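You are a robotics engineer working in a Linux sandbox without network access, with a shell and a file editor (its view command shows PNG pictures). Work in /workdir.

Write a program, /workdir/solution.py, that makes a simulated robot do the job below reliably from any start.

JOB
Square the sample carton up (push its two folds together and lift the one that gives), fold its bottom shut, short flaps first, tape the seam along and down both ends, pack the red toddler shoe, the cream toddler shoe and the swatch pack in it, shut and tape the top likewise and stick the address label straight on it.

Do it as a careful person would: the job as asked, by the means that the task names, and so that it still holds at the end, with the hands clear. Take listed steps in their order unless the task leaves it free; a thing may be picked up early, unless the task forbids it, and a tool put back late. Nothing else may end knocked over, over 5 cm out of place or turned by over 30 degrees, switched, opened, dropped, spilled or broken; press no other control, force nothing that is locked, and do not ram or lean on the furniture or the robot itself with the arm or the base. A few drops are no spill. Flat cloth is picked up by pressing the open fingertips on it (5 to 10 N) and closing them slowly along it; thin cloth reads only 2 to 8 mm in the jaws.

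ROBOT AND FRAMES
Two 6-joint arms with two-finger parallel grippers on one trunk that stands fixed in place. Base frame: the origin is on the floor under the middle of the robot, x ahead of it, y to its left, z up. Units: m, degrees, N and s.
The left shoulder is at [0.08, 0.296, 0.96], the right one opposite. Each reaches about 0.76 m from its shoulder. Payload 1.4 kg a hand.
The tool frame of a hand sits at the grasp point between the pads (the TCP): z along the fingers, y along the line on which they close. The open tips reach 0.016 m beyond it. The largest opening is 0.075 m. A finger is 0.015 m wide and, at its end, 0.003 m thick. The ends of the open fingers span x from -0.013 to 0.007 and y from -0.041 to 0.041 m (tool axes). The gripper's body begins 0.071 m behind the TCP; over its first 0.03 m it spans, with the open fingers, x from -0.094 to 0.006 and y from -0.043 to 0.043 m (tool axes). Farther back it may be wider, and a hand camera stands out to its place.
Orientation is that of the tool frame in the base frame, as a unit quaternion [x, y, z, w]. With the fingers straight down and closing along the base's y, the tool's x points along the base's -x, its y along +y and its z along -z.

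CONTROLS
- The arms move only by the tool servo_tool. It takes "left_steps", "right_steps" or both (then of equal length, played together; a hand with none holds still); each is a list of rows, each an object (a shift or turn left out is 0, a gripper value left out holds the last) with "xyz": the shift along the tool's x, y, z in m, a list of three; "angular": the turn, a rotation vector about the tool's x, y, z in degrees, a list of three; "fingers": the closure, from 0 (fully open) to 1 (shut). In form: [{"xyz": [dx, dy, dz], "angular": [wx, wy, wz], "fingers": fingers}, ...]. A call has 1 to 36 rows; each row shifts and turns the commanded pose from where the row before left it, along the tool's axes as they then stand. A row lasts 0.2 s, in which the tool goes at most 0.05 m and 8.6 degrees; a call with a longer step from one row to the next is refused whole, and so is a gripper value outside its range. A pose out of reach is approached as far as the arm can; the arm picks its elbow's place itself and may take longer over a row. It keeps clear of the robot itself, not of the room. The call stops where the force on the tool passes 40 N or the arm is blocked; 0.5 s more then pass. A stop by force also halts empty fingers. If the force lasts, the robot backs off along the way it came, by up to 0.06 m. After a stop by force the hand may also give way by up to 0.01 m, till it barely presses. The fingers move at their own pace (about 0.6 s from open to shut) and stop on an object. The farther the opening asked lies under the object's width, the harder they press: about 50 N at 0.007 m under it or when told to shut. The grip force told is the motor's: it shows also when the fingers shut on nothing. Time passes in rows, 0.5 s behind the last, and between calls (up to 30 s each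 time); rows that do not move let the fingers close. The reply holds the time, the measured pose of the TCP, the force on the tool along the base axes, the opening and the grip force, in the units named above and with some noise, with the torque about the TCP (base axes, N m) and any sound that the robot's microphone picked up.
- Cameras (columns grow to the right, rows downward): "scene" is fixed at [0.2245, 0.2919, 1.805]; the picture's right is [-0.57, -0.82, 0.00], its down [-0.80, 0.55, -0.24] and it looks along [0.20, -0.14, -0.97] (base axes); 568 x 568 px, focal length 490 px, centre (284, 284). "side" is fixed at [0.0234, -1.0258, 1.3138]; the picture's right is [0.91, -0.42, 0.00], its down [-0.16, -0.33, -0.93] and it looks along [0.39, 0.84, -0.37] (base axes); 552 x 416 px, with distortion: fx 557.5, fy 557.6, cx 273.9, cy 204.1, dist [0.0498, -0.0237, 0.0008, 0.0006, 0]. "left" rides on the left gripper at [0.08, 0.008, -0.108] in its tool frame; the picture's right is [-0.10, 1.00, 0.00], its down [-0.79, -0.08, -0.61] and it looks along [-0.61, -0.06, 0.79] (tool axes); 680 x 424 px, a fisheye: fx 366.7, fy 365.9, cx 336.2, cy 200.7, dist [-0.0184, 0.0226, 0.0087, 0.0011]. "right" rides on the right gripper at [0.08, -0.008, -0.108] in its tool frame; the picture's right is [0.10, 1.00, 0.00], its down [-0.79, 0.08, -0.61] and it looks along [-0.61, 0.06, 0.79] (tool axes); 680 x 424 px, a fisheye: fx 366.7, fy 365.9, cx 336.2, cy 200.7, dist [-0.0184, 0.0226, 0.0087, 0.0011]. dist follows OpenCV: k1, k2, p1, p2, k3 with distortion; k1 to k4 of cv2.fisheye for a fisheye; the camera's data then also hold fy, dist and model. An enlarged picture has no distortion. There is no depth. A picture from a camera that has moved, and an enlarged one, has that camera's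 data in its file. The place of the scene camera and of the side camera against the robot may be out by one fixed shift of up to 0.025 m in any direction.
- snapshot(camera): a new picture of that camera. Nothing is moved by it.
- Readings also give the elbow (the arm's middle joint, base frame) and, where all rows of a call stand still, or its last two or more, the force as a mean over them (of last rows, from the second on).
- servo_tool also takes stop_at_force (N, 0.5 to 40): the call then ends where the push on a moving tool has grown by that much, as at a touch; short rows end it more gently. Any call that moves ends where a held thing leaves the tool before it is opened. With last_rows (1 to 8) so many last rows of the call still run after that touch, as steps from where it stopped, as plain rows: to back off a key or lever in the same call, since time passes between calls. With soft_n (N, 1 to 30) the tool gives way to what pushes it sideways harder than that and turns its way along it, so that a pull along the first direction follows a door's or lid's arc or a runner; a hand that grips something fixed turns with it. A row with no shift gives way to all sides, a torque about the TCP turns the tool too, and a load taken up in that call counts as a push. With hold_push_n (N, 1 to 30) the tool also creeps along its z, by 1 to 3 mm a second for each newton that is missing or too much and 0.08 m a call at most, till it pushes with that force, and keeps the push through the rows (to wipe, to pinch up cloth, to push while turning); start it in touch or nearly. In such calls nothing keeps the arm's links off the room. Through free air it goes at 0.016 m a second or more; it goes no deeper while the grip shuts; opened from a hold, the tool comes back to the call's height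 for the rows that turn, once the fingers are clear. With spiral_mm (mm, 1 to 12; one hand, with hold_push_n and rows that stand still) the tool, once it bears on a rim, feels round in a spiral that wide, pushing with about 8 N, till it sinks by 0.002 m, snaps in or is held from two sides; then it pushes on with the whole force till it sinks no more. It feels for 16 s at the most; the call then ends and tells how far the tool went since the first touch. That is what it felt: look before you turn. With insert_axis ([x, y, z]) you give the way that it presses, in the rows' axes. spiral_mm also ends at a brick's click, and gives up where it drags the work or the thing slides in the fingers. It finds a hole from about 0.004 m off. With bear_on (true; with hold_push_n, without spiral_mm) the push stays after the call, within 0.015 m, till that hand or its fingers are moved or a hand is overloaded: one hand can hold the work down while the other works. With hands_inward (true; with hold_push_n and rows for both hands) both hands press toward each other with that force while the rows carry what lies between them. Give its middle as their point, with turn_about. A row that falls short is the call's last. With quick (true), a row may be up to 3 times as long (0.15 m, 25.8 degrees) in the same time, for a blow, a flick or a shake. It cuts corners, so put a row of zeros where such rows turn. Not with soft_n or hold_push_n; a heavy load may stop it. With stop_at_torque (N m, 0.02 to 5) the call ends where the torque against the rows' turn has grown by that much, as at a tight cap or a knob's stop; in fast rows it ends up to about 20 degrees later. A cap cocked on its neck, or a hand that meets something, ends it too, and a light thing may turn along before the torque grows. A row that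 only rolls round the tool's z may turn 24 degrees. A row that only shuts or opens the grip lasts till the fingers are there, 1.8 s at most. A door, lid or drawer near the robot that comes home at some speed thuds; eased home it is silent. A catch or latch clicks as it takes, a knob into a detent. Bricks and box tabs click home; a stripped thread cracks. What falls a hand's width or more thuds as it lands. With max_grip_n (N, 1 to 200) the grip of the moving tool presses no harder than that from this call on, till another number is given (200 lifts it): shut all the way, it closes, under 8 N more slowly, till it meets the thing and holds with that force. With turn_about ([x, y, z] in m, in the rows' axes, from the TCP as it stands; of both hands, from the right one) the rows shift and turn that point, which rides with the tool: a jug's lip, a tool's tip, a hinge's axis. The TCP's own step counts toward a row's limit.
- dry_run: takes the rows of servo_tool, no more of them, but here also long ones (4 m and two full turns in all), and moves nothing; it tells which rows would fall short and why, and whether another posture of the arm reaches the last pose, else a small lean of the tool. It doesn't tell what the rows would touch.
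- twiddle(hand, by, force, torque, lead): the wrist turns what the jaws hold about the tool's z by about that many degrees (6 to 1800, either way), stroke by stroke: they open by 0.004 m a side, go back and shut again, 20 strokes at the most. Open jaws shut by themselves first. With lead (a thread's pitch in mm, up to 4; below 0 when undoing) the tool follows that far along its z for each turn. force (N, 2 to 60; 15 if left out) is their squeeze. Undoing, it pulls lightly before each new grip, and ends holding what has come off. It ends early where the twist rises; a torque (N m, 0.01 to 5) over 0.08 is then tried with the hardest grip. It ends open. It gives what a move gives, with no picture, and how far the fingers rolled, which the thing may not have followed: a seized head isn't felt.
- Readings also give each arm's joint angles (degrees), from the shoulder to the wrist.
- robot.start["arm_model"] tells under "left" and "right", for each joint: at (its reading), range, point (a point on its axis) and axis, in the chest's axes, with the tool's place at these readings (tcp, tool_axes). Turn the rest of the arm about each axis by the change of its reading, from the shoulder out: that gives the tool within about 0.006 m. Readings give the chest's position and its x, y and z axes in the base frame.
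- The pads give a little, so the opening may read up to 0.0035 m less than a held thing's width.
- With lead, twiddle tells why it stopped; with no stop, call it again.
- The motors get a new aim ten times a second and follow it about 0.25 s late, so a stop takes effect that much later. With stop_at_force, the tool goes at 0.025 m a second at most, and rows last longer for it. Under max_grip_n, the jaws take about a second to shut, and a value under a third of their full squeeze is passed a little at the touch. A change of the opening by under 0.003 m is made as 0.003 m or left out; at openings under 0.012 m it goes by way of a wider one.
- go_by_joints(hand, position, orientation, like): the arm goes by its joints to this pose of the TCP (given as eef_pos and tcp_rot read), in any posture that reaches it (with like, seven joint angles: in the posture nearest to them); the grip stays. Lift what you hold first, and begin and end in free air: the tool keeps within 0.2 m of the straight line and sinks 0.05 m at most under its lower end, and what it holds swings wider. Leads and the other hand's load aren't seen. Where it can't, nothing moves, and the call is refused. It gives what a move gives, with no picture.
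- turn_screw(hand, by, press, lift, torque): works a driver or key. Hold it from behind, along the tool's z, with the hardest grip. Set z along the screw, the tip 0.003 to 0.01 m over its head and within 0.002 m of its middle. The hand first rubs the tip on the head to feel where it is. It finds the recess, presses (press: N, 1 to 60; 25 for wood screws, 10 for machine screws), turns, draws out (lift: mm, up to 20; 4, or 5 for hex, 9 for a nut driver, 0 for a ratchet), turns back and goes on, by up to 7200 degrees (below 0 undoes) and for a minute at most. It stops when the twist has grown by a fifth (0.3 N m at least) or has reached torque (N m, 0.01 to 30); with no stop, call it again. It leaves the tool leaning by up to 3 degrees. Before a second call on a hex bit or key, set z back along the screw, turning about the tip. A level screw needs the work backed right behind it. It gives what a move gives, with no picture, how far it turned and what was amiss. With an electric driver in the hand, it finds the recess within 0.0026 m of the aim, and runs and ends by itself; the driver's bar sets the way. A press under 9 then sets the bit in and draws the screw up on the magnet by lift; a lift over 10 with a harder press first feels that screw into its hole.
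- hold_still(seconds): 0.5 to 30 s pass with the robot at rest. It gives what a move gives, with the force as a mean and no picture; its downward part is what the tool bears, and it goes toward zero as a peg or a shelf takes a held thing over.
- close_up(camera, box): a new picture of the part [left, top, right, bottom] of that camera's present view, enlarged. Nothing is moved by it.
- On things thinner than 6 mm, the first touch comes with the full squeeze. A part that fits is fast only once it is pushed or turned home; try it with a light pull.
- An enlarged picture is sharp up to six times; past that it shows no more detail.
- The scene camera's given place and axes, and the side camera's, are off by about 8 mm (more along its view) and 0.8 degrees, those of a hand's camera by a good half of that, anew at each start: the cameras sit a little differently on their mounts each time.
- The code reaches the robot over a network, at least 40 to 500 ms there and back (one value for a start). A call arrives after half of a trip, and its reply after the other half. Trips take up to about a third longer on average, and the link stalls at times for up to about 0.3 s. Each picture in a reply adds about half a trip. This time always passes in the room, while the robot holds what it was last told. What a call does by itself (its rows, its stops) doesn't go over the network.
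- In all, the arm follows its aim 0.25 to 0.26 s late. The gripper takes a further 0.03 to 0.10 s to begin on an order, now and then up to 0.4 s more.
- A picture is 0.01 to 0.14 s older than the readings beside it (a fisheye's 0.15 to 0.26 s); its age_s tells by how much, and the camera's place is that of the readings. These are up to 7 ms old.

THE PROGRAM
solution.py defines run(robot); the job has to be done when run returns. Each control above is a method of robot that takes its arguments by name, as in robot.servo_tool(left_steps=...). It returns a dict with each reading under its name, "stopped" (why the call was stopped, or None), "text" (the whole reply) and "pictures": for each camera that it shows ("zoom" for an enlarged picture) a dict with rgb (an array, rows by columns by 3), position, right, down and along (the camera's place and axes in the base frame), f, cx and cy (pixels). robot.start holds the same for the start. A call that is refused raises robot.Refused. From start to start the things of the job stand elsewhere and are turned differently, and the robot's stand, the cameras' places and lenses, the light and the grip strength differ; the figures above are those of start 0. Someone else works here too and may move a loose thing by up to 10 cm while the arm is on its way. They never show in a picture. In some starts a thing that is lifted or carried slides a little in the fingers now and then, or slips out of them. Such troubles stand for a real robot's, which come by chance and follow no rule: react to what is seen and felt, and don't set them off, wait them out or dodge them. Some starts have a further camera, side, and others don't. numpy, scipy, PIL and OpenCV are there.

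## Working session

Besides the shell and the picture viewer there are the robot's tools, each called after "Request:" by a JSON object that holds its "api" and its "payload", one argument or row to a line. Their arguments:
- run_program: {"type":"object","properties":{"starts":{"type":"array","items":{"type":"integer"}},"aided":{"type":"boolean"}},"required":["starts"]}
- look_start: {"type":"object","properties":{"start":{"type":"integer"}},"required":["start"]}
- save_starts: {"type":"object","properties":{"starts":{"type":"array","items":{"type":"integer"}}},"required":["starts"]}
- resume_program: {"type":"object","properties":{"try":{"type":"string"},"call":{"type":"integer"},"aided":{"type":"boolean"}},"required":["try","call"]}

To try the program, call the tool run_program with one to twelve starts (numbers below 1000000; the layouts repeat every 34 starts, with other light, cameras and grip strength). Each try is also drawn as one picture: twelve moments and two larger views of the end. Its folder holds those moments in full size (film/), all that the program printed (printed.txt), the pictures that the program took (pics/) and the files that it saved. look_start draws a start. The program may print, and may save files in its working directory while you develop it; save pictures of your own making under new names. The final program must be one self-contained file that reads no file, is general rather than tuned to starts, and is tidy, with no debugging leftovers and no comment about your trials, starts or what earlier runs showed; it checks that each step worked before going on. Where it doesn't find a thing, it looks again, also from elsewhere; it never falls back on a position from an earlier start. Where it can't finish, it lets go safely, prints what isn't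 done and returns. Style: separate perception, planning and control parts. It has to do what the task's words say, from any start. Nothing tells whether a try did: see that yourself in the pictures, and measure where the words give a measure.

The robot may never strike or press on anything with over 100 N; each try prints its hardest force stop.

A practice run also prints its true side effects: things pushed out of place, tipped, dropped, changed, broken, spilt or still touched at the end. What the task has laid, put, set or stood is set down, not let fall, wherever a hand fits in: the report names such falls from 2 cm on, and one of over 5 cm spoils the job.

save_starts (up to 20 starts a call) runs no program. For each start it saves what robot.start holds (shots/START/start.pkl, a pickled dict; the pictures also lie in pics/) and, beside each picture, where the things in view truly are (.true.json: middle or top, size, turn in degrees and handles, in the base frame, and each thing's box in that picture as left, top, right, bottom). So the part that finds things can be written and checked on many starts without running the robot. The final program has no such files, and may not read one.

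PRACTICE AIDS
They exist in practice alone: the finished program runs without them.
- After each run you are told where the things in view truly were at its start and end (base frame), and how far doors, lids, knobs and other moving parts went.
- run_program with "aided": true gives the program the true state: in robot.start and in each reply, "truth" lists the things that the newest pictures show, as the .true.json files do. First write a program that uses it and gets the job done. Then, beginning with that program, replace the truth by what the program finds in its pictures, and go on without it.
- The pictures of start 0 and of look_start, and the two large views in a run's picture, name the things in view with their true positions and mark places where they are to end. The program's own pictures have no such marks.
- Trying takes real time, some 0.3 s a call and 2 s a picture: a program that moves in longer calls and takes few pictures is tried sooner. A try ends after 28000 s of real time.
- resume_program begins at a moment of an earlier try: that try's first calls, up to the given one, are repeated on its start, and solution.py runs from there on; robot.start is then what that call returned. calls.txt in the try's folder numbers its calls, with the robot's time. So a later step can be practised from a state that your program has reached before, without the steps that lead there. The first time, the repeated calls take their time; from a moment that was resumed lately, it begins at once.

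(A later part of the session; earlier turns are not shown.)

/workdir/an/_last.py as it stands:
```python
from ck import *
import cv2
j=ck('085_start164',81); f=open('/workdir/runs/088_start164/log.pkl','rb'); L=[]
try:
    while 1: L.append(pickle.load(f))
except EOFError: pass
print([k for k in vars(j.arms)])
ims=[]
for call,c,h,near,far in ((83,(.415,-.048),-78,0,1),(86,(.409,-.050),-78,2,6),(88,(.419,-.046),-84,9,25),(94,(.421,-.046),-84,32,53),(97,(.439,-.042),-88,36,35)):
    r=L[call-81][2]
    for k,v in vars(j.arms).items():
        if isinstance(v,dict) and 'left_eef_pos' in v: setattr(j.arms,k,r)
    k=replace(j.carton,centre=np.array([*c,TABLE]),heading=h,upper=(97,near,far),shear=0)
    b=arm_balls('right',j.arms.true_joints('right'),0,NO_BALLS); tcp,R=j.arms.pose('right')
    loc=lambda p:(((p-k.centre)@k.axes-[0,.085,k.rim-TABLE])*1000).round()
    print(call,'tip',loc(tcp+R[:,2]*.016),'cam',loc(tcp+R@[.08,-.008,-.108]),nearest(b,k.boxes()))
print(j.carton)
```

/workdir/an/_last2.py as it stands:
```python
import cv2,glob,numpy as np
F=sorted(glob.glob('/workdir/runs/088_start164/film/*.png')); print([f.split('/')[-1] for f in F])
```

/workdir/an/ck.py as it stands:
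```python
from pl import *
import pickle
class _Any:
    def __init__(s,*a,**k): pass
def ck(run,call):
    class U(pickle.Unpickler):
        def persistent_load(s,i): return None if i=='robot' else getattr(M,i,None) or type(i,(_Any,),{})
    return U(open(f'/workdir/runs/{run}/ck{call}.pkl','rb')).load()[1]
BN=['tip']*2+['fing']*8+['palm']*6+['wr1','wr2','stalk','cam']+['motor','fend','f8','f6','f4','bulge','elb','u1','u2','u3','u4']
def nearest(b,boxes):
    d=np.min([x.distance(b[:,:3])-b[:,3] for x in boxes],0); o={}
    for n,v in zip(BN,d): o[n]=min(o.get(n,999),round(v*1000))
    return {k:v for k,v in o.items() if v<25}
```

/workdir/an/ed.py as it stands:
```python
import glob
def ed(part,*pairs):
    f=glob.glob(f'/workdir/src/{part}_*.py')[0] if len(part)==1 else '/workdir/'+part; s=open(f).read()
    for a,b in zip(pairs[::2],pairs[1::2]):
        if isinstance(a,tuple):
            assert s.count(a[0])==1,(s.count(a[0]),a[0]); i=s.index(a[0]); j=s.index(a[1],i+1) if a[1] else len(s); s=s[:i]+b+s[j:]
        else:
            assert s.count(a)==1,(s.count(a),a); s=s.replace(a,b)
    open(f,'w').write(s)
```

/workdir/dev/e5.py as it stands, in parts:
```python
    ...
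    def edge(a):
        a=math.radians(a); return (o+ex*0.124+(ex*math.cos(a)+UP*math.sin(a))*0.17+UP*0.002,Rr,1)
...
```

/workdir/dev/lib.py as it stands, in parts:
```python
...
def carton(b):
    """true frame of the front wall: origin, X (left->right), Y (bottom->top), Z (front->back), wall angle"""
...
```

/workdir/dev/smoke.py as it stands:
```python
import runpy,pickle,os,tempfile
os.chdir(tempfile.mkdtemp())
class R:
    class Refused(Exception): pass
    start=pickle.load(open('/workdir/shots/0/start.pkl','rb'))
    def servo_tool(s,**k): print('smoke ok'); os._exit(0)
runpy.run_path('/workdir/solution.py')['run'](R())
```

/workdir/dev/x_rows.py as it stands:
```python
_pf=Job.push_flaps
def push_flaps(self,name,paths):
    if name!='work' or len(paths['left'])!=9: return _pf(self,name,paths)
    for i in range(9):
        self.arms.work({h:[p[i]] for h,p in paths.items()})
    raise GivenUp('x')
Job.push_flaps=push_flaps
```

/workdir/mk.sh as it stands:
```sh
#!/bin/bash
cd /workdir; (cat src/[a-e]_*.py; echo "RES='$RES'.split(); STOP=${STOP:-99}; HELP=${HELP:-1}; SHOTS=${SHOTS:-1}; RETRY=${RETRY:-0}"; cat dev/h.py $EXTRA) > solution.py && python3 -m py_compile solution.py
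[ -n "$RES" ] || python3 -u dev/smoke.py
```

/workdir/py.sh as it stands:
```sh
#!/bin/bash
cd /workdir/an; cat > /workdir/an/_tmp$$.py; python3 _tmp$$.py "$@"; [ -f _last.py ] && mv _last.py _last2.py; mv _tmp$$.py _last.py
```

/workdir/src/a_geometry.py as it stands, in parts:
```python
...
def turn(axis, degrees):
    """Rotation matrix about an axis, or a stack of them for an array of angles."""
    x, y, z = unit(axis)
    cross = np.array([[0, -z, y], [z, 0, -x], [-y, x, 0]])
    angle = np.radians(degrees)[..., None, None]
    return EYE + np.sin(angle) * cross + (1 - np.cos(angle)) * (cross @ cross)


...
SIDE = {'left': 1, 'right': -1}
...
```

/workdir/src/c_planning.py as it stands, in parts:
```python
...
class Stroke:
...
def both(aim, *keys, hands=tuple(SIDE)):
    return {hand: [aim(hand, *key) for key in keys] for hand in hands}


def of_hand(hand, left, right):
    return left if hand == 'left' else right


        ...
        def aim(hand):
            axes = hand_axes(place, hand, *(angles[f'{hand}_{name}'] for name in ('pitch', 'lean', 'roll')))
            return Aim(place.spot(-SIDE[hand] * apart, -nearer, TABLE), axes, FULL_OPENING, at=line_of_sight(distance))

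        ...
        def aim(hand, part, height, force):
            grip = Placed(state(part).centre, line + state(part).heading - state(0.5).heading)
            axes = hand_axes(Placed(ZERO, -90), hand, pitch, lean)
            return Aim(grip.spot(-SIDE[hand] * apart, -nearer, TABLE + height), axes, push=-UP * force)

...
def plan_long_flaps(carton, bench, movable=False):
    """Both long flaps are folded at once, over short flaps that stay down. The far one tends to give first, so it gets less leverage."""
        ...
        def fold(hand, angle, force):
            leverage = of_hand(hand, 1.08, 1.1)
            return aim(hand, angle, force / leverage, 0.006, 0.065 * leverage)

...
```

Request:
{"api": "resume_program", "payload": {
  "try": "085_start164",
  "call": 81,
  "aided": true
}}

```text
start 164: the program ran to its end; ended at 236 s after 12 calls; force stops 0; side effects: parcel front bottom is still touched; parcel back bottom is still touched; picture: runs/089_start164/film.png
truly, at the start (base frame, m): toddler shoe middle [0.365, 0.424, 0.762], turned -171.0 degrees; sample carton inside top [0.454, 0.072, 0.828], turned -84.0 degrees; toddler shoe middle [0.415, 0.541, 0.763], turned -136.0 degrees; swatch pack middle [0.571, 0.497, 0.752], turned -94.0 degrees; address label middle [0.352, -0.316, 0.815], turned -72.0 degrees; label feeder middle [0.377, -0.308, 0.777], turned -72.0 degrees; sample carton right bottom flap middle [0.432, -0.137, 0.745], turned to -0.0 degrees (shut 90.0, open 0.0); sample carton back bottom flap middle [0.424, -0.103, 0.752], turned to 0.0 degrees (shut 90.0, open 0.0); cream jar middle [0.353, -0.706, 0.763], turned -86.0 degrees; sample carton back wall middle [0.518, -0.092, 0.752], turned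 to 178.0 degrees (shut 90.0, open 0.0); buffing brush middle [0.432, -0.736, 0.761], turned -82.0 degrees; red tape gun middle [0.439, 0.264, 0.769], turned 16.0 degrees
truly, at the end (base frame, m): sample carton middle [0.356, -0.051, 0.876], turned -90.0 degrees; toddler shoe middle [0.365, 0.424, 0.762], turned -171.0 degrees; sample carton inside top [0.443, -0.051, 0.921], turned -90.0 degrees; toddler shoe middle [0.415, 0.541, 0.763], turned -136.0 degrees; swatch pack middle [0.571, 0.497, 0.752], turned -94.0 degrees; address label middle [0.352, -0.316, 0.815], turned -72.0 degrees; sample carton front bottom flap middle [0.399, -0.051, 0.935], turned to 79.0 degrees (shut 90.0, open 0.0); sample carton back bottom flap middle [0.506, -0.047, 0.963], turned to 34.4 degrees (shut 90.0, open 0.0); sample carton right bottom flap middle [0.442, -0.128, 0.916], turned to 99.5 degrees (shut 90.0, open 0.0); sample carton left bottom flap middle [0.444, 0.03, 0.917], turned to 97.6 degrees (shut 90.0, open 0.0); sample carton back wall middle [0.53, -0.047, 0.876], turned to 88.8 degrees (shut 90.0, open 0.0); sample carton right wall middle [0.443, -0.171, 0.876], turned to 91.2 degrees (shut 90.0, open 0.0); sample carton left wall middle [0.443, 0.073, 0.876], turned to 91.2 degrees (shut 90.0, open 0.0); sample carton front top flap middle [0.356, -0.051, 0.783], turned to 0.1 degrees (shut 90.0, open 0.0); sample carton back top flap middle [0.526, -0.047, 0.783], turned to 5.4 degrees (shut 90.0, open 0.0); sample carton right top flap middle [0.443, -0.171, 0.786], turned to -0.0 degrees (shut 90.0, open 0.0)
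truly, parts that move: sample carton right bottom flap turns from 90 (shut) to 0 (open) degrees: -0 at the start, -0 to 99.6 on the way, 99.5 at the end; sample carton back bottom flap turns from 90 (shut) to 0 (open) degrees: 0 at the start, 0 to 44.6 on the way, 34.4 at the end; sample carton back wall turns from 90 (shut) to 0 (open) degrees: 178 at the start, 87.9 to 178 on the way, 88.8 at the end; sample carton left bottom flap turns from 90 (shut) to 0 (open) degrees: 97.7 at the start, 97.6 to 97.7 on the way, 97.6 at the end; sample carton left wall turns from 90 (shut) to 0 (open) degrees: 89.4 at the start, 89.4 to 92.2 on the way, 91.2 at the end; sample carton right wall turns from 90 (shut) to 0 (open) degrees: 89.4 at the start, 89.4 to 92.2 on the way, 91.2 at the end; sample carton front bottom flap turns from 90 (shut) to 0 (open) degrees: 0.2 at the start, 0.2 to 79 on the way, 79 at the end; sample carton left top flap turns from 90 (shut) to 0 (open) degrees: 0 at the start, 0 to 0 on the way, 0 at the end
FAILED 4 fold the long bottom flaps GivenUp('x')
```

```bash
cd /workdir && cat runs/089_start164/trace.txt | cut -c1-150 | head -18; cat /tmp/fake_c21a.txt | cut -c1-200
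```

```text
=== 4 fold the long bottom flaps (call 81, real 0s)
   PLAN strain 0.43
 82  221s follow.travel.come       l[-1 -1 2] r[1 0 -5] c[415 -48 876] h-78 t-89 w89 b:97,99,0,0 t:0,-,0,0  
 83  223s come.push_flaps.push_flaps l[1 2 0] r[-1 -1 -1] c[414 -49 876] h-78 t-89 w89 b:97,99,0,1 t:0,-,0,0  
 84  224s push_flaps.fold          l[8 1 4] r[-6 0 4] c[408 -50 876] h-79 t-89 w89 b:97,99,2,3 t:0,-,1,0  
 85  226s push_flaps.fold          l[3 -1 5]f2 r[-4 -1 4]f2 c[413 -49 876] h-82 t-89 w92 b:97,99,5,8 t:0,-,1,0  
 86  227s push_flaps.fold          l[2 -4 6]f5 r[0 0 5]f5 c[416 -47 876] h-84 t-89 w92 b:97,99,9,15 t:0,-,1,0  
 87  228s push_flaps.fold          l[-1 -7 6]f7 r[5 3 12]f7 c[423 -47 876] h-86 t-89 w92 b:97,99,13,28 t:-,0,0,0  
 88  229s push_flaps.fold          l[1 -5 6]f7 r[4 2 13]f7 c[423 -48 876] h-86 t-89 w91 b:97,99,31,44 t:-,0,0,0  
 89  231s push_flaps.fold          l[-6 -7 3]f7 r[25 4 20]f7 c[440 -43 876] h-86 t-89 w90 b:97,99,40,30 t:-,0,-1,1  
 90  232s push_flaps.fold          l[2 -4 -2]f6 r[2 2 19]f6 c[438 -43 876] h-86 t-89 w90 b:97,99,51,30 t:-,0,0,0  
 91  234s push_flaps.fold          l[7 2 -7]f6 r[-11 7 19]f5 c[434 -49 876] h-89 t-89 w91 b:97,99,65,30 t:-,0,5,0  
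 92  235s push_flaps.fold          l[2 7 -13]f6 r[-22 5 6]f6 c[443 -49 876] h-89 t-89 w91 b:97,99,79,34 t:-,0,0,5  
TROUBLE x
!! FAILED 4 fold the long bottom flaps GivenUp('x')
   pic 93 snapshot scene
0 cpu 41 calls 354 t 1243 
1 cpu 39 calls 349 t 1219 15: [high lab 1.10]
2 cpu 51 calls 363 t 1262 3: [strain 1.1] 9: [edge -46] [edge -46]
3 cpu 42 calls 369 t 1275 
4 cpu 44 calls 382 t 1302 9: [edge -48] [edge -48]
5 cpu 46 calls 348 t 1219 3: [strain 1.0]
6 cpu 46 calls 368 t 1278 
7 cpu 38 calls 357 t 1245 9: [edge -47] [edge -47] [edge -43]
8 cpu 75 calls 355 t 1252 15: [strain 1.3] [high lab 1.06]
9 cpu 46 calls 363 t 1267 15: [high lab 1.06]
10 cpu 45 calls 371 t 1287 15: [high lab 1.07]
11 cpu 42 calls 344 t 1215 8: [high swa 1.06] 9: [edge -42] [edge -42]
12 cpu 41 calls 342 t 1205 
13 cpu 43 calls 368 t 1285 14: [label 15: [ 420. -165.] h-111 + [-15.  25.  76.]]
14 cpu 46 calls 348 t 1220 3: [strain 1.1]
15 cpu 73 calls 363 t 1245 15: [strain 1.0]
16 cpu 47 calls 354 t 1232 
17 cpu 40 calls 357 t 1243 
18 cpu 40 calls 355 t 1233 
19 cpu 41 calls 371 t 1275 
20 cpu 55 calls 371 t 1287 9: [edge -46] [edge -45] 10: [strain 1.0] 15: [high lab 1.02]
21 cpu 42 calls 350 t 1221 
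22 cpu 44 calls 358 t 1249 
23 cpu 44 calls 348 t 1224 3: [strain 1.0] 9: [edge -48] [edge -48]
```

```bash
cd /workdir && ./py.sh <<'E'
from ed import ed
ed('c','''    """Both long flaps are folded at once, over short flaps that stay down. The far one tends to give first, so it gets less leverage."""
''','''    """Both long flaps are folded at once, over short flaps that stay down.
    The right hand leans over its flap, which therefore gives first; it reaches farther down so as not to run off the edge."""
''','''            leverage = of_hand(hand, 1.08, 1.1)
            return aim(hand, angle, force / leverage, 0.006, 0.065 * leverage)
''','''            return aim(hand, angle, force * of_hand(hand, 1, 1 + angle / 400), 0.006, of_hand(hand, 0.065, 0.054))
''','''(0, 0, 0.029, 0.062)),
                  'work': both(fold''','''(0, 0, 0.029, 0.062)),
                  'work': both(fold''')
E
STOP=5 HELP=0 SHOTS=0 RETRY=1 ./mk.sh; sleep 200; tail -11 /tmp/fake_c21a.txt | cut -c1-160
```

```text
smoke ok
22 cpu 44 calls 358 t 1249 
23 cpu 44 calls 348 t 1224 3: [strain 1.0] 9: [edge -48] [edge -48]
24 cpu 39 calls 354 t 1238 
25 cpu 46 calls 377 t 1292 9: [edge -43] [edge -44]
26 cpu 40 calls 354 t 1244 
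27 cpu 48 calls 376 t 1308 14: [label 12: [ 384. -126.] h-115 + [-7. 16. 80.]]
28 cpu 76 calls 355 t 1252 15: [strain 1.1] [high lab 1.06]
29 cpu 40 calls 356 t 1243 
30 cpu 48 calls 357 t 1250 15: [high lab 1.06]
31 cpu 41 calls 349 t 1216 
32 cpu 36 calls 349 t 1214 
```

Request:
{"api": "run_program", "payload": {
  "starts": [164,150,133,177,180,153,157,127,147],
  "aided": true
}}

```text
start 164: the program ran to its end; ended at 337 s after 122 calls; force stops 0; side effects: none; picture: runs/090_start164/film.png
truly, at the start (base frame, m): toddler shoe middle [0.365, 0.424, 0.762], turned -171.0 degrees; sample carton inside top [0.454, 0.072, 0.828], turned -84.0 degrees; toddler shoe middle [0.415, 0.541, 0.763], turned -136.0 degrees; swatch pack middle [0.571, 0.497, 0.752], turned -94.0 degrees; address label middle [0.352, -0.316, 0.815], turned -72.0 degrees; label feeder middle [0.377, -0.308, 0.777], turned -72.0 degrees; sample carton right bottom flap middle [0.432, -0.137, 0.745], turned to -0.0 degrees (shut 90.0, open 0.0); sample carton back bottom flap middle [0.424, -0.103, 0.752], turned to 0.0 degrees (shut 90.0, open 0.0); cream jar middle [0.353, -0.706, 0.763], turned -86.0 degrees; sample carton back wall middle [0.518, -0.092, 0.752], turned to 178.0 degrees (shut 90.0, open 0.0); buffing brush middle [0.432, -0.736, 0.761], turned -82.0 degrees; red tape gun middle [0.439, 0.264, 0.769], turned 16.0 degrees
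truly, at the end (base frame, m): sample carton middle [0.339, -0.041, 0.876], turned -97.0 degrees; toddler shoe middle [0.365, 0.424, 0.762], turned -171.0 degrees; sample carton inside top [0.425, -0.051, 0.921], turned -97.0 degrees; toddler shoe middle [0.415, 0.541, 0.763], turned -136.0 degrees; swatch pack middle [0.571, 0.497, 0.752], turned -94.0 degrees; address label middle [0.352, -0.316, 0.815], turned -72.0 degrees; label feeder middle [0.377, -0.308, 0.777], turned -72.0 degrees; cream jar middle [0.353, -0.706, 0.763], turned -86.0 degrees; sample carton right wall middle [0.41, -0.174, 0.876], turned to 88.4 degrees (shut 90.0, open 0.0); red tape gun middle [0.439, 0.266, 0.769], turned 17.0 degrees; cream jar middle [0.359, -0.786, 0.763], turned -86.0 degrees; buffing brush middle [0.432, -0.736, 0.761], turned -82.0 degrees; sample carton right bottom flap middle [0.416, -0.132, 0.917], turned to 98.6 degrees (shut 90.0, open 0.0)
truly, parts that move: sample carton right bottom flap turns from 90 (shut) to 0 (open) degrees: -0 at the start, -0 to 161.6 on the way, 98.6 at the end; sample carton back bottom flap turns from 90 (shut) to 0 (open) degrees: 0 at the start, -5.8 to 90.5 on the way, 53.5 at the end; sample carton back wall turns from 90 (shut) to 0 (open) degrees: 178 at the start, 45 to 178 on the way, 91.6 at the end; sample carton left bottom flap turns from 90 (shut) to 0 (open) degrees: 0 at the start, 0 to 155.8 on the way, 94.9 at the end; sample carton front bottom flap turns from 90 (shut) to 0 (open) degrees: 0 at the start, 0 to 90.4 on the way, 53.5 at the end; sample carton left wall turns from 90 (shut) to 0 (open) degrees: 2 at the start, 2 to 135 on the way, 88.4 at the end; sample carton left top flap turns from 90 (shut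) to 0 (open) degrees: 0 at the start, 0 to 0 on the way, -0 at the end; sample carton front top flap turns from 90 (shut) to 0 (open) degrees: 0 at the start, -13.9 to 1.2 on the way, -1.7 at the end
Trying again: a flap does not go down.
Trying again: a flap does not go down.
done 336.7

start 150: the program ran to its end; ended at 268 s after 96 calls; force stops 0; side effects: none; picture: runs/090_start150/film.png
truly, at the start (base frame, m): toddler shoe middle [0.439, 0.289, 0.762], turned -5.0 degrees; sample carton inside top [0.427, -0.017, 0.828], turned -97.0 degrees; toddler shoe middle [0.572, 0.35, 0.763], turned 166.0 degrees; swatch pack middle [0.427, 0.465, 0.752], turned 52.0 degrees; address label middle [0.39, -0.406, 0.815], turned -97.0 degrees; label feeder middle [0.415, -0.409, 0.777], turned -97.0 degrees; sample carton right bottom flap middle [0.358, -0.215, 0.745], turned to -0.0 degrees (shut 90.0, open 0.0); sample carton back bottom flap middle [0.358, -0.18, 0.752], turned to 0.0 degrees (shut 90.0, open 0.0); sample carton back wall middle [0.451, -0.191, 0.752], turned to 178.0 degrees (shut 90.0, open 0.0); cream jar middle [0.245, -0.786, 0.763], turned -97.0 degrees; sample carton back top flap middle [0.544, -0.203, 0.752], turned to 0.0 degrees (shut 90.0, open 0.0); buffing brush middle [0.318, -0.83, 0.761], turned -93.0 degrees
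truly, at the end (base frame, m): sample carton middle [0.305, -0.072, 0.876], turned -115.0 degrees; toddler shoe middle [0.439, 0.289, 0.762], turned -5.0 degrees; sample carton inside top [0.384, -0.108, 0.921], turned -115.0 degrees; toddler shoe middle [0.572, 0.35, 0.763], turned 166.0 degrees; swatch pack middle [0.427, 0.465, 0.752], turned 52.0 degrees; address label middle [0.39, -0.406, 0.815], turned -97.0 degrees; sample carton right wall middle [0.333, -0.217, 0.876], turned to 91.0 degrees (shut 90.0, open 0.0); label feeder middle [0.415, -0.409, 0.777], turned -97.0 degrees; sample carton right bottom flap middle [0.35, -0.179, 0.913], turned to 104.2 degrees (shut 90.0, open 0.0); sample carton right top flap middle [0.333, -0.217, 0.787], turned to 0.0 degrees (shut 90.0, open 0.0); cream jar middle [0.245, -0.786, 0.763], turned -97.0 degrees; sample carton front bottom flap middle [0.337, -0.086, 0.953], turned to 53.7 degrees (shut 90.0, open 0.0); sample carton back bottom flap middle [0.433, -0.128, 0.953], turned to 53.5 degrees (shut 90.0, open 0.0); buffing brush middle [0.318, -0.83, 0.761], turned -93.0 degrees
truly, parts that move: sample carton right bottom flap turns from 90 (shut) to 0 (open) degrees: -0 at the start, -0 to 170.2 on the way, 104.2 at the end; sample carton back bottom flap turns from 90 (shut) to 0 (open) degrees: 0 at the start, -5.1 to 90.6 on the way, 53.5 at the end; sample carton back wall turns from 90 (shut) to 0 (open) degrees: 178 at the start, 45 to 178 on the way, 89 at the end; sample carton back top flap turns from 90 (shut) to 0 (open) degrees: 0 at the start, 0 to 2.5 on the way, 1.7 at the end; sample carton left bottom flap turns from 90 (shut) to 0 (open) degrees: 0 at the start, 0 to 155.4 on the way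, 94.9 at the end; sample carton front bottom flap turns from 90 (shut) to 0 (open) degrees: 0 at the start, -0.2 to 90.8 on the way, 53.7 at the end; sample carton left wall turns from 90 (shut) to 0 (open) degrees: 2 at the start, 2 to 135 on the way, 91 at the end; sample carton left top flap turns from 90 (shut) to 0 (open) degrees: 0 at the start, 0 to 0 on the way, -0 at the end
done 267.0

start 133: the program ran to its end; ended at 305 s after 104 calls; force stops 0; side effects: none; picture: runs/090_start133/film.png
truly, at the start (base frame, m): toddler shoe middle [0.406, 0.334, 0.762], turned -8.0 degrees; sample carton inside top [0.413, -0.036, 0.828], turned -101.0 degrees; toddler shoe middle [0.682, 0.405, 0.763], turned -156.0 degrees; swatch pack middle [0.449, 0.512, 0.752], turned 17.0 degrees; address label middle [0.491, -0.445, 0.815], turned -73.0 degrees; red tape gun middle [0.484, 0.177, 0.769], turned 10.0 degrees; sample carton right bottom flap middle [0.33, -0.229, 0.745], turned to -0.0 degrees (shut 90.0, open 0.0); label feeder middle [0.516, -0.438, 0.777], turned -73.0 degrees; sample carton right wall middle [0.419, -0.246, 0.745], turned to 2.0 degrees (shut 90.0, open 0.0); sample carton back bottom flap middle [0.333, -0.194, 0.752], turned to 0.0 degrees (shut 90.0, open 0.0); sample carton left bottom flap middle [0.374, 0.007, 0.749], turned to 0.0 degrees (shut 90.0, open 0.0); sample carton back wall middle [0.425, -0.211, 0.752], turned to 178.0 degrees (shut 90.0, open 0.0); sample carton front bottom flap middle [0.364, -0.027, 0.742], turned to 0.0 degrees (shut 90.0, open 0.0); sample carton left wall middle [0.463, -0.009, 0.749], turned to 2.0 degrees (shut 90.0, open 0.0); sample carton back top flap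 middle [0.517, -0.228, 0.752], turned to 0.0 degrees (shut 90.0, open 0.0); cream jar middle [0.306, -0.783, 0.763], turned -92.0 degrees
truly, at the end (base frame, m): sample carton middle [0.315, -0.095, 0.876], turned -90.0 degrees; toddler shoe middle [0.406, 0.334, 0.762], turned -8.0 degrees; sample carton inside top [0.401, -0.095, 0.921], turned -90.0 degrees; toddler shoe middle [0.682, 0.405, 0.763], turned -156.0 degrees; swatch pack middle [0.449, 0.512, 0.752], turned 17.0 degrees; address label middle [0.491, -0.445, 0.815], turned -73.0 degrees; sample carton right wall middle [0.401, -0.214, 0.876], turned to 91.8 degrees (shut 90.0, open 0.0); sample carton right bottom flap middle [0.4, -0.171, 0.916], turned to 99.4 degrees (shut 90.0, open 0.0); label feeder middle [0.516, -0.438, 0.777], turned -73.0 degrees; cream jar middle [0.306, -0.783, 0.763], turned -92.0 degrees; sample carton right top flap middle [0.401, -0.214, 0.787], turned to -0.0 degrees (shut 90.0, open 0.0); sample carton front bottom flap middle [0.349, -0.095, 0.953], turned to 53.5 degrees (shut 90.0, open 0.0)
truly, parts that move: sample carton right bottom flap turns from 90 (shut) to 0 (open) degrees: -0 at the start, -0 to 162.5 on the way, 99.4 at the end; sample carton right wall turns from 90 (shut) to 0 (open) degrees: 2 at the start, 2 to 135 on the way, 91.8 at the end; sample carton back bottom flap turns from 90 (shut) to 0 (open) degrees: 0 at the start, -7.1 to 90.3 on the way, 53.4 at the end; sample carton left bottom flap turns from 90 (shut) to 0 (open) degrees: 0 at the start, 0 to 152.1 on the way, 92.7 at the end; sample carton back wall turns from 90 (shut) to 0 (open) degrees: 178 at the start, 45 to 178 on the way, 88.2 at the end; sample carton front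 bottom flap turns from 90 (shut) to 0 (open) degrees: 0 at the start, 0 to 90.5 on the way, 53.5 at the end; sample carton left wall turns from 90 (shut) to 0 (open) degrees: 2 at the start, 2 to 135 on the way, 91.8 at the end; sample carton back top flap turns from 90 (shut) to 0 (open) degrees: 0 at the start, -0.4 to 0.8 on the way, -0.4 at the end
done 303.8

start 177: the program ran to its end; ended at 356 s after 113 calls; force stops 0; side effects: none; picture: runs/090_start177/film.png
truly, at the start (base frame, m): toddler shoe middle [0.395, 0.512, 0.762], turned -162.0 degrees; sample carton inside top [0.405, 0.054, 0.828], turned -84.0 degrees; toddler shoe middle [0.423, 0.388, 0.763], turned -142.0 degrees; swatch pack middle [0.622, 0.432, 0.752], turned -39.0 degrees; address label middle [0.586, -0.396, 0.815], turned -77.0 degrees; sample carton front bottom flap middle [0.356, 0.049, 0.742], turned to 0.0 degrees (shut 90.0, open 0.0); sample carton left bottom flap middle [0.356, 0.084, 0.749], turned to 0.0 degrees (shut 90.0, open 0.0); sample carton back bottom flap middle [0.373, -0.12, 0.752], turned to 0.0 degrees (shut 90.0, open 0.0); sample carton right bottom flap middle [0.38, -0.155, 0.745], turned to -0.0 degrees (shut 90.0, open 0.0); sample carton left wall middle [0.446, 0.093, 0.749], turned to 2.0 degrees (shut 90.0, open 0.0); sample carton back wall middle [0.466, -0.111, 0.752], turned to 178.0 degrees (shut 90.0, open 0.0); sample carton right wall middle [0.47, -0.146, 0.745], turned to 2.0 degrees (shut 90.0, open 0.0); sample carton left top flap middle [0.535, 0.102, 0.749], turned to 0.0 degrees (shut 90.0, open 0.0); sample carton front top flap middle [0.543, 0.068, 0.742], turned to 0.0 degrees (shut 90.0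, open 0.0); sample carton back top flap middle [0.559, -0.101, 0.752], turned to 0.0 degrees (shut 90.0, open 0.0); sample carton right top flap middle [0.559, -0.137, 0.745], turned to -0.0 degrees (shut 90.0, open 0.0)
truly, at the end (base frame, m): sample carton middle [0.352, -0.052, 0.876], turned -114.0 degrees; toddler shoe middle [0.395, 0.512, 0.762], turned -162.0 degrees; sample carton inside top [0.431, -0.088, 0.921], turned -114.0 degrees; toddler shoe middle [0.423, 0.388, 0.763], turned -142.0 degrees; swatch pack middle [0.622, 0.432, 0.752], turned -39.0 degrees; address label middle [0.586, -0.396, 0.815], turned -77.0 degrees; sample carton right wall middle [0.381, -0.198, 0.876], turned to 90.3 degrees (shut 90.0, open 0.0); sample carton right bottom flap middle [0.399, -0.159, 0.916], turned to 100.0 degrees (shut 90.0, open 0.0); sample carton right top flap middle [0.381, -0.198, 0.787], turned to -0.0 degrees (shut 90.0, open 0.0); cream jar middle [0.427, -0.767, 0.763], turned -85.0 degrees
truly, parts that move: sample carton front bottom flap turns from 90 (shut) to 0 (open) degrees: 0 at the start, -1.5 to 90.8 on the way, 53.7 at the end; sample carton left bottom flap turns from 90 (shut) to 0 (open) degrees: 0 at the start, 0 to 160 on the way, 97.8 at the end; sample carton back bottom flap turns from 90 (shut) to 0 (open) degrees: 0 at the start, -5.6 to 90.7 on the way, 53.6 at the end; sample carton right bottom flap turns from 90 (shut) to 0 (open) degrees: -0 at the start, -0 to 163.5 on the way, 100 at the end; sample carton left wall turns from 90 (shut) to 0 (open) degrees: 2 at the start, 2 to 135 on the way, 90.3 at the end; sample carton back wall turns from 90 (shut) to 0 (open) degrees: 178 at the start, 45 to 178 on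 the way, 89.7 at the end; sample carton right wall turns from 90 (shut) to 0 (open) degrees: 2 at the start, 2 to 135 on the way, 90.3 at the end; sample carton left top flap turns from 90 (shut) to 0 (open) degrees: 0 at the start, 0 to 0 on the way, -0 at the end
done 354.9

start 180: the program ran to its end; ended at 335 s after 116 calls; force stops 0; side effects: none; picture: runs/090_start180/film.png
truly, at the start (base frame, m): toddler shoe middle [0.318, 0.299, 0.762], turned 175.0 degrees; sample carton inside top [0.302, -0.075, 0.828], turned -97.0 degrees; toddler shoe middle [0.48, 0.311, 0.763], turned 55.0 degrees; swatch pack middle [0.625, 0.227, 0.752], turned 16.0 degrees; address label middle [0.284, -0.442, 0.815], turned -93.0 degrees; sample carton left wall middle [0.35, -0.045, 0.749], turned to 2.0 degrees (shut 90.0, open 0.0); sample carton left bottom flap middle [0.261, -0.035, 0.749], turned to 0.0 degrees (shut 90.0, open 0.0); sample carton front bottom flap middle [0.253, -0.07, 0.742], turned to 0.0 degrees (shut 90.0, open 0.0); sample carton left top flap middle [0.439, -0.056, 0.749], turned to 0.0 degrees (shut 90.0, open 0.0); sample carton front top flap middle [0.439, -0.091, 0.742], turned to 0.0 degrees (shut 90.0, open 0.0); sample carton back wall middle [0.327, -0.249, 0.752], turned to 178.0 degrees (shut 90.0, open 0.0); sample carton back bottom flap middle [0.234, -0.238, 0.752], turned to 0.0 degrees (shut 90.0, open 0.0); sample carton back top flap middle [0.42, -0.26, 0.752], turned to 0.0 degrees (shut 90.0, open 0.0); red tape gun middle [0.408, 0.106, 0.769], turned 4.0 degrees; label feeder middle [0.31, -0.443, 0.777], turned -93.0 degrees; carton leaflet middle [0.722, -0.114, 0.873], turned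 -101.0 degrees
truly, at the end (base frame, m): sample carton middle [0.287, -0.108, 0.876], turned -95.0 degrees; toddler shoe middle [0.318, 0.299, 0.762], turned 175.0 degrees; sample carton inside top [0.374, -0.116, 0.921], turned -95.0 degrees; toddler shoe middle [0.48, 0.311, 0.763], turned 55.0 degrees; swatch pack middle [0.625, 0.227, 0.752], turned 16.0 degrees; address label middle [0.284, -0.442, 0.815], turned -93.0 degrees; label feeder middle [0.31, -0.443, 0.777], turned -93.0 degrees; sample carton right wall middle [0.363, -0.234, 0.876], turned to 92.1 degrees (shut 90.0, open 0.0); sample carton right bottom flap middle [0.365, -0.191, 0.917], turned to 98.6 degrees (shut 90.0, open 0.0); sample carton right top flap middle [0.362, -0.234, 0.787], turned to -0.0 degrees (shut 90.0, open 0.0); sample carton front bottom flap middle [0.322, -0.111, 0.953], turned to 53.4 degrees (shut 90.0, open 0.0); sample carton back bottom flap middle [0.426, -0.114, 0.953], turned to 53.3 degrees (shut 90.0, open 0.0); cream jar middle [0.154, -0.846, 0.763], turned -96.0 degrees
truly, parts that move: sample carton left wall turns from 90 (shut) to 0 (open) degrees: 2 at the start, 2 to 135 on the way, 92.1 at the end; sample carton left bottom flap turns from 90 (shut) to 0 (open) degrees: 0 at the start, 0 to 149.5 on the way, 91.3 at the end; sample carton front bottom flap turns from 90 (shut) to 0 (open) degrees: 0 at the start, 0 to 90.4 on the way, 53.4 at the end; sample carton left top flap turns from 90 (shut) to 0 (open) degrees: 0 at the start, 0 to 0 on the way, -0 at the end; sample carton front top flap turns from 90 (shut) to 0 (open) degrees: 0 at the start, 0 to 1.5 on the way, 1.5 at the end; sample carton back wall turns from 90 (shut) to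 0 (open) degrees: 178 at the start, 45 to 178 on the way, 87.9 at the end; sample carton back bottom flap turns from 90 (shut) to 0 (open) degrees: 0 at the start, -6.7 to 90.3 on the way, 53.3 at the end; sample carton back top flap turns from 90 (shut) to 0 (open) degrees: 0 at the start, -0.5 to 1 on the way, -0.5 at the end
done 334.5

start 153: the program ran to its end; ended at 349 s after 124 calls; force stops 0; side effects: none; picture: runs/090_start153/film.png
truly, at the start (base frame, m): sample carton middle [0.408, -0.026, 0.742], turned -86.0 degrees; toddler shoe middle [0.495, 0.313, 0.762], turned -1.0 degrees; sample carton inside top [0.363, -0.029, 0.828], turned -86.0 degrees; toddler shoe middle [0.446, 0.435, 0.763], turned 82.0 degrees; swatch pack middle [0.62, 0.401, 0.752], turned 119.0 degrees; address label middle [0.393, -0.402, 0.815], turned -88.0 degrees; label feeder middle [0.419, -0.401, 0.777], turned -88.0 degrees; sample carton right bottom flap middle [0.334, -0.237, 0.745], turned to -0.0 degrees (shut 90.0, open 0.0); sample carton back bottom flap middle [0.327, -0.203, 0.752], turned to 0.0 degrees (shut 90.0, open 0.0); sample carton back wall middle [0.421, -0.195, 0.752], turned to 178.0 degrees (shut 90.0, open 0.0); sample carton right top flap middle [0.513, -0.224, 0.745], turned to -0.0 degrees (shut 90.0, open 0.0); sample carton back top flap middle [0.514, -0.188, 0.752], turned to 0.0 degrees (shut 90.0, open 0.0); cream jar middle [0.338, -0.776, 0.763], turned -92.0 degrees
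truly, at the end (base frame, m): sample carton middle [0.347, -0.083, 0.876], turned -84.0 degrees; toddler shoe middle [0.495, 0.313, 0.762], turned -1.0 degrees; sample carton inside top [0.434, -0.074, 0.921], turned -84.0 degrees; toddler shoe middle [0.446, 0.435, 0.763], turned 82.0 degrees; swatch pack middle [0.62, 0.401, 0.752], turned 119.0 degrees; address label middle [0.393, -0.402, 0.815], turned -88.0 degrees; label feeder middle [0.419, -0.401, 0.777], turned -88.0 degrees; sample carton right wall middle [0.446, -0.198, 0.876], turned to 87.7 degrees (shut 90.0, open 0.0); cream jar middle [0.338, -0.776, 0.763], turned -92.0 degrees; sample carton right bottom flap middle [0.444, -0.156, 0.917], turned to 97.6 degrees (shut 90.0, open 0.0); sample carton right top flap middle [0.446, -0.198, 0.787], turned to 0.0 degrees (shut 90.0, open 0.0)
truly, parts that move: sample carton right bottom flap turns from 90 (shut) to 0 (open) degrees: -0 at the start, -0 to 159.9 on the way, 97.6 at the end; sample carton back bottom flap turns from 90 (shut) to 0 (open) degrees: 0 at the start, -6.2 to 90.5 on the way, 53.5 at the end; sample carton back wall turns from 90 (shut) to 0 (open) degrees: 178 at the start, 45 to 178 on the way, 92.3 at the end; sample carton right top flap turns from 90 (shut) to 0 (open) degrees: -0 at the start, -0 to -0 on the way, 0 at the end; sample carton back top flap turns from 90 (shut) to 0 (open) degrees: 0 at the start, -1.1 to 12.9 on the way, -0.8 at the end; sample carton left bottom flap turns from 90 (shut) to 0 (open) degrees: 0 at the start, 0 to 156.9 on the way, 95.7 at the end; sample carton front bottom flap turns from 90 (shut) to 0 (open) degrees: 0 at the start, 0 to 90.4 on the way, 53.4 at the end; sample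 carton left wall turns from 90 (shut) to 0 (open) degrees: 2 at the start, 2 to 135 on the way, 87.7 at the end
Trying again: a flap does not go down.
done 348.2

start 157: the program ran to its end; ended at 336 s after 110 calls; force stops 0; side effects: none; picture: runs/090_start157/film.png
truly, at the start (base frame, m): sample carton middle [0.44, 0.048, 0.742], turned -103.0 degrees; toddler shoe middle [0.367, 0.402, 0.762], turned 19.0 degrees; sample carton inside top [0.397, 0.058, 0.828], turned -103.0 degrees; toddler shoe middle [0.38, 0.571, 0.763], turned -112.0 degrees; swatch pack middle [0.517, 0.483, 0.752], turned 26.0 degrees; address label middle [0.536, -0.287, 0.815], turned -110.0 degrees; sample carton front bottom flap middle [0.349, 0.068, 0.742], turned to 0.0 degrees (shut 90.0, open 0.0); sample carton back bottom flap middle [0.311, -0.097, 0.752], turned to 0.0 degrees (shut 90.0, open 0.0); sample carton left bottom flap middle [0.36, 0.102, 0.749], turned to 0.0 degrees (shut 90.0, open 0.0); sample carton right bottom flap middle [0.307, -0.132, 0.745], turned to -0.0 degrees (shut 90.0, open 0.0); sample carton back wall middle [0.403, -0.118, 0.752], turned to 178.0 degrees (shut 90.0, open 0.0); sample carton left wall middle [0.448, 0.082, 0.749], turned to 2.0 degrees (shut 90.0, open 0.0); red tape gun middle [0.44, 0.264, 0.769], turned 19.0 degrees; sample carton front top flap middle [0.532, 0.027, 0.742], turned to 0.0 degrees (shut 90.0, open 0.0); sample carton back top flap middle [0.494, -0.139, 0.752], turned to 0.0 degrees (shut 90.0, open 0.0); sample carton left top flap middle [0.536, 0.062, 0.749], turned to 0.0 degrees (shut 90.0, open 0.0)
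truly, at the end (base frame, m): sample carton middle [0.352, -0.039, 0.876], turned -108.0 degrees; toddler shoe middle [0.367, 0.402, 0.762], turned 19.0 degrees; sample carton inside top [0.434, -0.065, 0.921], turned -108.0 degrees; toddler shoe middle [0.38, 0.571, 0.763], turned -112.0 degrees; swatch pack middle [0.517, 0.483, 0.752], turned 26.0 degrees; address label middle [0.536, -0.287, 0.815], turned -110.0 degrees; cream jar middle [0.381, -0.709, 0.763], turned -85.0 degrees; sample carton right wall middle [0.399, -0.18, 0.876], turned to 91.1 degrees (shut 90.0, open 0.0); red tape gun middle [0.44, 0.264, 0.769], turned 19.0 degrees; sample carton right bottom flap middle [0.41, -0.139, 0.918], turned to 97.6 degrees (shut 90.0, open 0.0); sample carton right top flap middle [0.398, -0.18, 0.787], turned to 0.0 degrees (shut 90.0, open 0.0); cream jar middle [0.388, -0.788, 0.763], turned -85.0 degrees; buffing brush middle [0.461, -0.737, 0.761], turned -81.0 degrees
truly, parts that move: sample carton front bottom flap turns from 90 (shut) to 0 (open) degrees: 0 at the start, 0 to 90.6 on the way, 53.5 at the end; sample carton back bottom flap turns from 90 (shut) to 0 (open) degrees: 0 at the start, -5.4 to 90.7 on the way, 53.6 at the end; sample carton left bottom flap turns from 90 (shut) to 0 (open) degrees: 0 at the start, 0 to 164.3 on the way, 100.6 at the end; sample carton right bottom flap turns from 90 (shut) to 0 (open) degrees: -0 at the start, -0 to 159.8 on the way, 97.6 at the end; sample carton back wall turns from 90 (shut) to 0 (open) degrees: 178 at the start, 45 to 178 on the way, 88.9 at the end; sample carton left wall turns from 90 (shut) to 0 (open) degrees: 2 at the start, 2 to 135 on the way, 91.1 at the end; sample carton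 front top flap turns from 90 (shut) to 0 (open) degrees: 0 at the start, 0 to 1.4 on the way, 0.6 at the end; sample carton back top flap turns from 90 (shut) to 0 (open) degrees: 0 at the start, 0 to 1.2 on the way, 1.2 at the end
done 334.4

start 127: the program ran to its end; ended at 353 s after 137 calls; force stops 0; side effects: none; picture: runs/090_start127/film.png
truly, at the start (base frame, m): sample carton middle [0.463, -0.128, 0.742], turned -79.0 degrees; toddler shoe middle [0.397, 0.223, 0.762], turned 5.0 degrees; sample carton inside top [0.419, -0.136, 0.828], turned -79.0 degrees; toddler shoe middle [0.372, 0.372, 0.763], turned 76.0 degrees; swatch pack middle [0.566, 0.239, 0.752], turned -36.0 degrees; address label middle [0.495, -0.483, 0.815], turned -76.0 degrees; sample carton right bottom flap middle [0.414, -0.346, 0.745], turned to -0.0 degrees (shut 90.0, open 0.0); sample carton back bottom flap middle [0.403, -0.313, 0.752], turned to 0.0 degrees (shut 90.0, open 0.0); label feeder middle [0.52, -0.477, 0.777], turned -76.0 degrees; sample carton back wall middle [0.495, -0.295, 0.752], turned to 178.0 degrees (shut 90.0, open 0.0); sample carton front bottom flap middle [0.371, -0.146, 0.742], turned to 0.0 degrees (shut 90.0, open 0.0)
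truly, at the end (base frame, m): sample carton middle [0.29, -0.119, 0.876], turned -97.0 degrees; toddler shoe middle [0.397, 0.223, 0.762], turned 5.0 degrees; sample carton inside top [0.376, -0.13, 0.921], turned -97.0 degrees; toddler shoe middle [0.372, 0.372, 0.763], turned 76.0 degrees; swatch pack middle [0.566, 0.239, 0.752], turned -36.0 degrees; address label middle [0.495, -0.483, 0.815], turned -76.0 degrees; sample carton right wall middle [0.361, -0.249, 0.876], turned to 90.9 degrees (shut 90.0, open 0.0); sample carton right bottom flap middle [0.365, -0.207, 0.918], turned to 97.2 degrees (shut 90.0, open 0.0); sample carton right top flap middle [0.361, -0.249, 0.787], turned to -0.0 degrees (shut 90.0, open 0.0); sample carton front bottom flap middle [0.324, -0.123, 0.953], turned to 53.5 degrees (shut 90.0, open 0.0); label feeder middle [0.52, -0.477, 0.777], turned -76.0 degrees; sample carton back bottom flap middle [0.428, -0.134, 0.953], turned to 53.5 degrees (shut 90.0, open 0.0)
truly, parts that move: sample carton right bottom flap turns from 90 (shut) to 0 (open) degrees: -0 at the start, -0 to 159.1 on the way, 97.2 at the end; sample carton back bottom flap turns from 90 (shut) to 0 (open) degrees: 0 at the start, -5.4 to 90.6 on the way, 53.5 at the end; sample carton back wall turns from 90 (shut) to 0 (open) degrees: 178 at the start, 45 to 178 on the way, 89.1 at the end; sample carton front bottom flap turns from 90 (shut) to 0 (open) degrees: 0 at the start, 0 to 90.6 on the way, 53.5 at the end; sample carton left bottom flap turns from 90 (shut) to 0 (open) degrees: 0 at the start, 0 to 159.3 on the way, 97.3 at the end; sample carton left wall turns from 90 (shut) to 0 (open) degrees: 2 at the start, 2 to 135 on the way, 90.9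 at the end; sample carton left top flap turns from 90 (shut) to 0 (open) degrees: 0 at the start, 0 to 0 on the way, -0 at the end; sample carton front top flap turns from 90 (shut) to 0 (open) degrees: 0 at the start, 0 to 3.3 on the way, 2.1 at the end
done 352.5

start 147: the program ran to its end; ended at 315 s after 106 calls; force stops 0; side effects: none; picture: runs/090_start147/film.png
truly, at the start (base frame, m): toddler shoe middle [0.376, 0.325, 0.762], turned -4.0 degrees; sample carton inside top [0.426, -0.022, 0.828], turned -99.0 degrees; toddler shoe middle [0.399, 0.449, 0.763], turned 105.0 degrees; swatch pack middle [0.597, 0.436, 0.752], turned 135.0 degrees; address label middle [0.497, -0.405, 0.815], turned -115.0 degrees; red tape gun middle [0.468, 0.16, 0.769], turned 14.0 degrees; sample carton left bottom flap middle [0.387, 0.02, 0.749], turned to 0.0 degrees (shut 90.0, open 0.0); label feeder middle [0.521, -0.416, 0.777], turned -115.0 degrees; sample carton right bottom flap middle [0.35, -0.217, 0.745], turned to -0.0 degrees (shut 90.0, open 0.0); sample carton front bottom flap middle [0.378, -0.014, 0.742], turned to 0.0 degrees (shut 90.0, open 0.0); sample carton back bottom flap middle [0.352, -0.182, 0.752], turned to 0.0 degrees (shut 90.0, open 0.0); sample carton right wall middle [0.439, -0.231, 0.745], turned to 2.0 degrees (shut 90.0, open 0.0); sample carton left wall middle [0.476, 0.006, 0.749], turned to 2.0 degrees (shut 90.0, open 0.0); sample carton back wall middle [0.444, -0.196, 0.752], turned to 178.0 degrees (shut 90.0, open 0.0); sample carton right top flap middle [0.528, -0.245, 0.745], turned to -0.0 degrees (shut 90.0, open 0.0); sample carton back top flap middle [0.537, -0.211, 0.752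], turned to 0.0 degrees (shut 90.0, open 0.0)
truly, at the end (base frame, m): sample carton middle [0.312, -0.099, 0.876], turned -92.0 degrees; toddler shoe middle [0.376, 0.325, 0.762], turned -4.0 degrees; sample carton inside top [0.399, -0.101, 0.921], turned -92.0 degrees; toddler shoe middle [0.399, 0.449, 0.763], turned 105.0 degrees; swatch pack middle [0.597, 0.436, 0.752], turned 135.0 degrees; address label middle [0.497, -0.405, 0.815], turned -115.0 degrees; sample carton right wall middle [0.395, -0.22, 0.876], turned to 92.1 degrees (shut 90.0, open 0.0); sample carton right bottom flap middle [0.395, -0.177, 0.915], turned to 100.5 degrees (shut 90.0, open 0.0); label feeder middle [0.521, -0.416, 0.777], turned -115.0 degrees; sample carton right top flap middle [0.395, -0.22, 0.787], turned to -0.0 degrees (shut 90.0, open 0.0); cream jar middle [0.301, -0.808, 0.763], turned -92.0 degrees; sample carton front bottom flap middle [0.347, -0.1, 0.953], turned to 53.5 degrees (shut 90.0, open 0.0)
truly, parts that move: sample carton left bottom flap turns from 90 (shut) to 0 (open) degrees: 0 at the start, 0 to 153.2 on the way, 93.4 at the end; sample carton right bottom flap turns from 90 (shut) to 0 (open) degrees: -0 at the start, -0 to 164.4 on the way, 100.5 at the end; sample carton front bottom flap turns from 90 (shut) to 0 (open) degrees: 0 at the start, 0 to 90.5 on the way, 53.5 at the end; sample carton back bottom flap turns from 90 (shut) to 0 (open) degrees: 0 at the start, -5 to 90.3 on the way, 53.4 at the end; sample carton right wall turns from 90 (shut) to 0 (open) degrees: 2 at the start, 2 to 135 on the way, 92.1 at the end; sample carton left wall turns from 90 (shut) to 0 (open) degrees: 2 at the start, 2 to 135 on the way,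 92.1 at the end; sample carton back wall turns from 90 (shut) to 0 (open) degrees: 178 at the start, 45 to 178 on the way, 87.9 at the end; sample carton right top flap turns from 90 (shut) to 0 (open) degrees: -0 at the start, -0 to -0 on the way, -0 at the end
done 314.3
```

```bash
cd /workdir && cat > an/longs.sh <<'E'
for d in /workdir/runs/$1*; do echo -n "${d##*start}: "; sed -n "/=== 3 /,/=== 4 /p" $d/trace.txt | grep -E "GO" | tail -1 | grep -oE "c\[[0-9]+ [-0-9]+" | tr '\n' ' '; sed -n "/=== 4 /,/=== 5 /p" $d/trace.txt | grep -E "fold.WORK|fold.GO|again" | head -3 | sed -E 's/ +[0-9]+s / /; s/ +/ /g; s/ t:[-0-9,]*//; s/(push_flaps\.)?fold\.//; s/ w[0-9]+//; s/ 87[56]\]/]/; s/GO l\[[^]]*\] r\[[^]]*\] c\[[^]]*\] h[-0-9]* t[-0-9]*/GO/; s/Trying again: //' | tr '\n' ' ' | cut -c1-170; done
E
bash an/longs.sh 090
```

```text
127: c[381 -129 130 WORK l[3 0 4]f7 r[-9 -1 -1]f8 c[376 -128] h-97 t-89 b:97,97,90,90  133 GO b:97,97,53,53  
133: c[400 -94  97 WORK l[1 -3 1]f7 r[-3 0 3]f8 c[401 -92] h-90 t-89 b:92,99,90,90  100 GO b:92,99,53,53  
147: c[398 -100  99 WORK l[3 -1 1]f7 r[-8 0 -1]f8 c[399 -98] h-91 t-89 b:93,100,90,90  102 GO b:93,100,53,53  
150: c[381 -106  89 WORK l[2 -1 0]f7 r[4 3 0]f8 c[386 -108] h-115 t-89 b:95,104,90,90   92 GO b:94,104,53,53  
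153: c[406 -80 104 WORK l[-10 -1 -30]f7 r[-11 4 4]f8 c[431 -75] h-85 t-89 b:95,97,57,36  !! a flap does not go down. 120 GO b:95,97,53,53  
157: c[432 -61 103 WORK l[2 0 -2]f7 r[4 3 0]f8 c[435 -64] h-107 t-89 b:100,97,90,90  106 GO b:100,97,53,53  
164: c[411 -67  87 WORK l[-6 0 -31]f7 r[-11 1 -13]f8 c[449 -59 873] h-86 t-89 b:95,98,49,68  !! a flap does not go down. !! a flap does not go down. 
177: c[432 -87 106 WORK l[4 -1 2]f7 r[3 2 1]f8 c[431 -87] h-114 t-89 b:98,100,90,90  109 GO b:97,100,53,53  
180: c[375 -115 109 WORK l[3 -1 1]f7 r[-7 0 1]f8 c[374 -113] h-95 t-89 b:91,98,90,90  112 GO b:91,98,53,53  
```

```bash
cd /workdir && ./py.sh <<'E'
from ed import ed
ed('c','''    The right hand leans over its flap, which therefore gives first; it reaches farther down so as not to run off the edge."""
''','''    The hands also bear down, lest the carton slide and the far flap, which gives first, run out under the right one."""
''','''            return aim(hand, angle, force * of_hand(hand, 1, 1 + angle / 400), 0.006, of_hand(hand, 0.065, 0.054))
''','''            folding = aim(hand, angle, force, 0.006, of_hand(hand, 0.069, 0.062))
            tilt = np.interp(angle, (0, 15, 45, 75), (0, 1, 1, 0)) * of_hand(hand, -17, 20)
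            return replace(folding, push=turn(carton.along, tilt) @ folding.push)
''','''                  'ease': both(fold, (75, 2), (50, 0), (30, 0)),
''','''                  'ease': both(aim, (75, 2), (50, 0), (30, 0)),
''')
E
./py.sh <<'E'
from ck import *
j=ck('085_start164',81); k=j.carton; s=plan_long_flaps(k,j.bench)
for h in SIDE: print(h,[tuple((a.push@k.axes)[1:].round(1).tolist()) for a in s.phases['work'][h]])
E
RES="085_start164 81" STOP=5 HELP=0 SHOTS=0 RETRY=1 EXTRA=dev/x_rows.py ./mk.sh
```

```text
left [(0.0, 0.0), (3.0, -0.3), (5.3, -1.6), (6.8, -4.2), (5.8, -6.2), (3.8, -7.1), (2.6, -6.5), (1.7, -6.3), (0.0, -7.0)]
right [(0.0, 0.0), (-3.0, -0.4), (-5.2, -1.8), (-6.6, -4.6), (-5.5, -6.5), (-3.4, -7.3), (-2.4, -6.6), (-1.7, -6.3), (-0.0, -7.0)]
```

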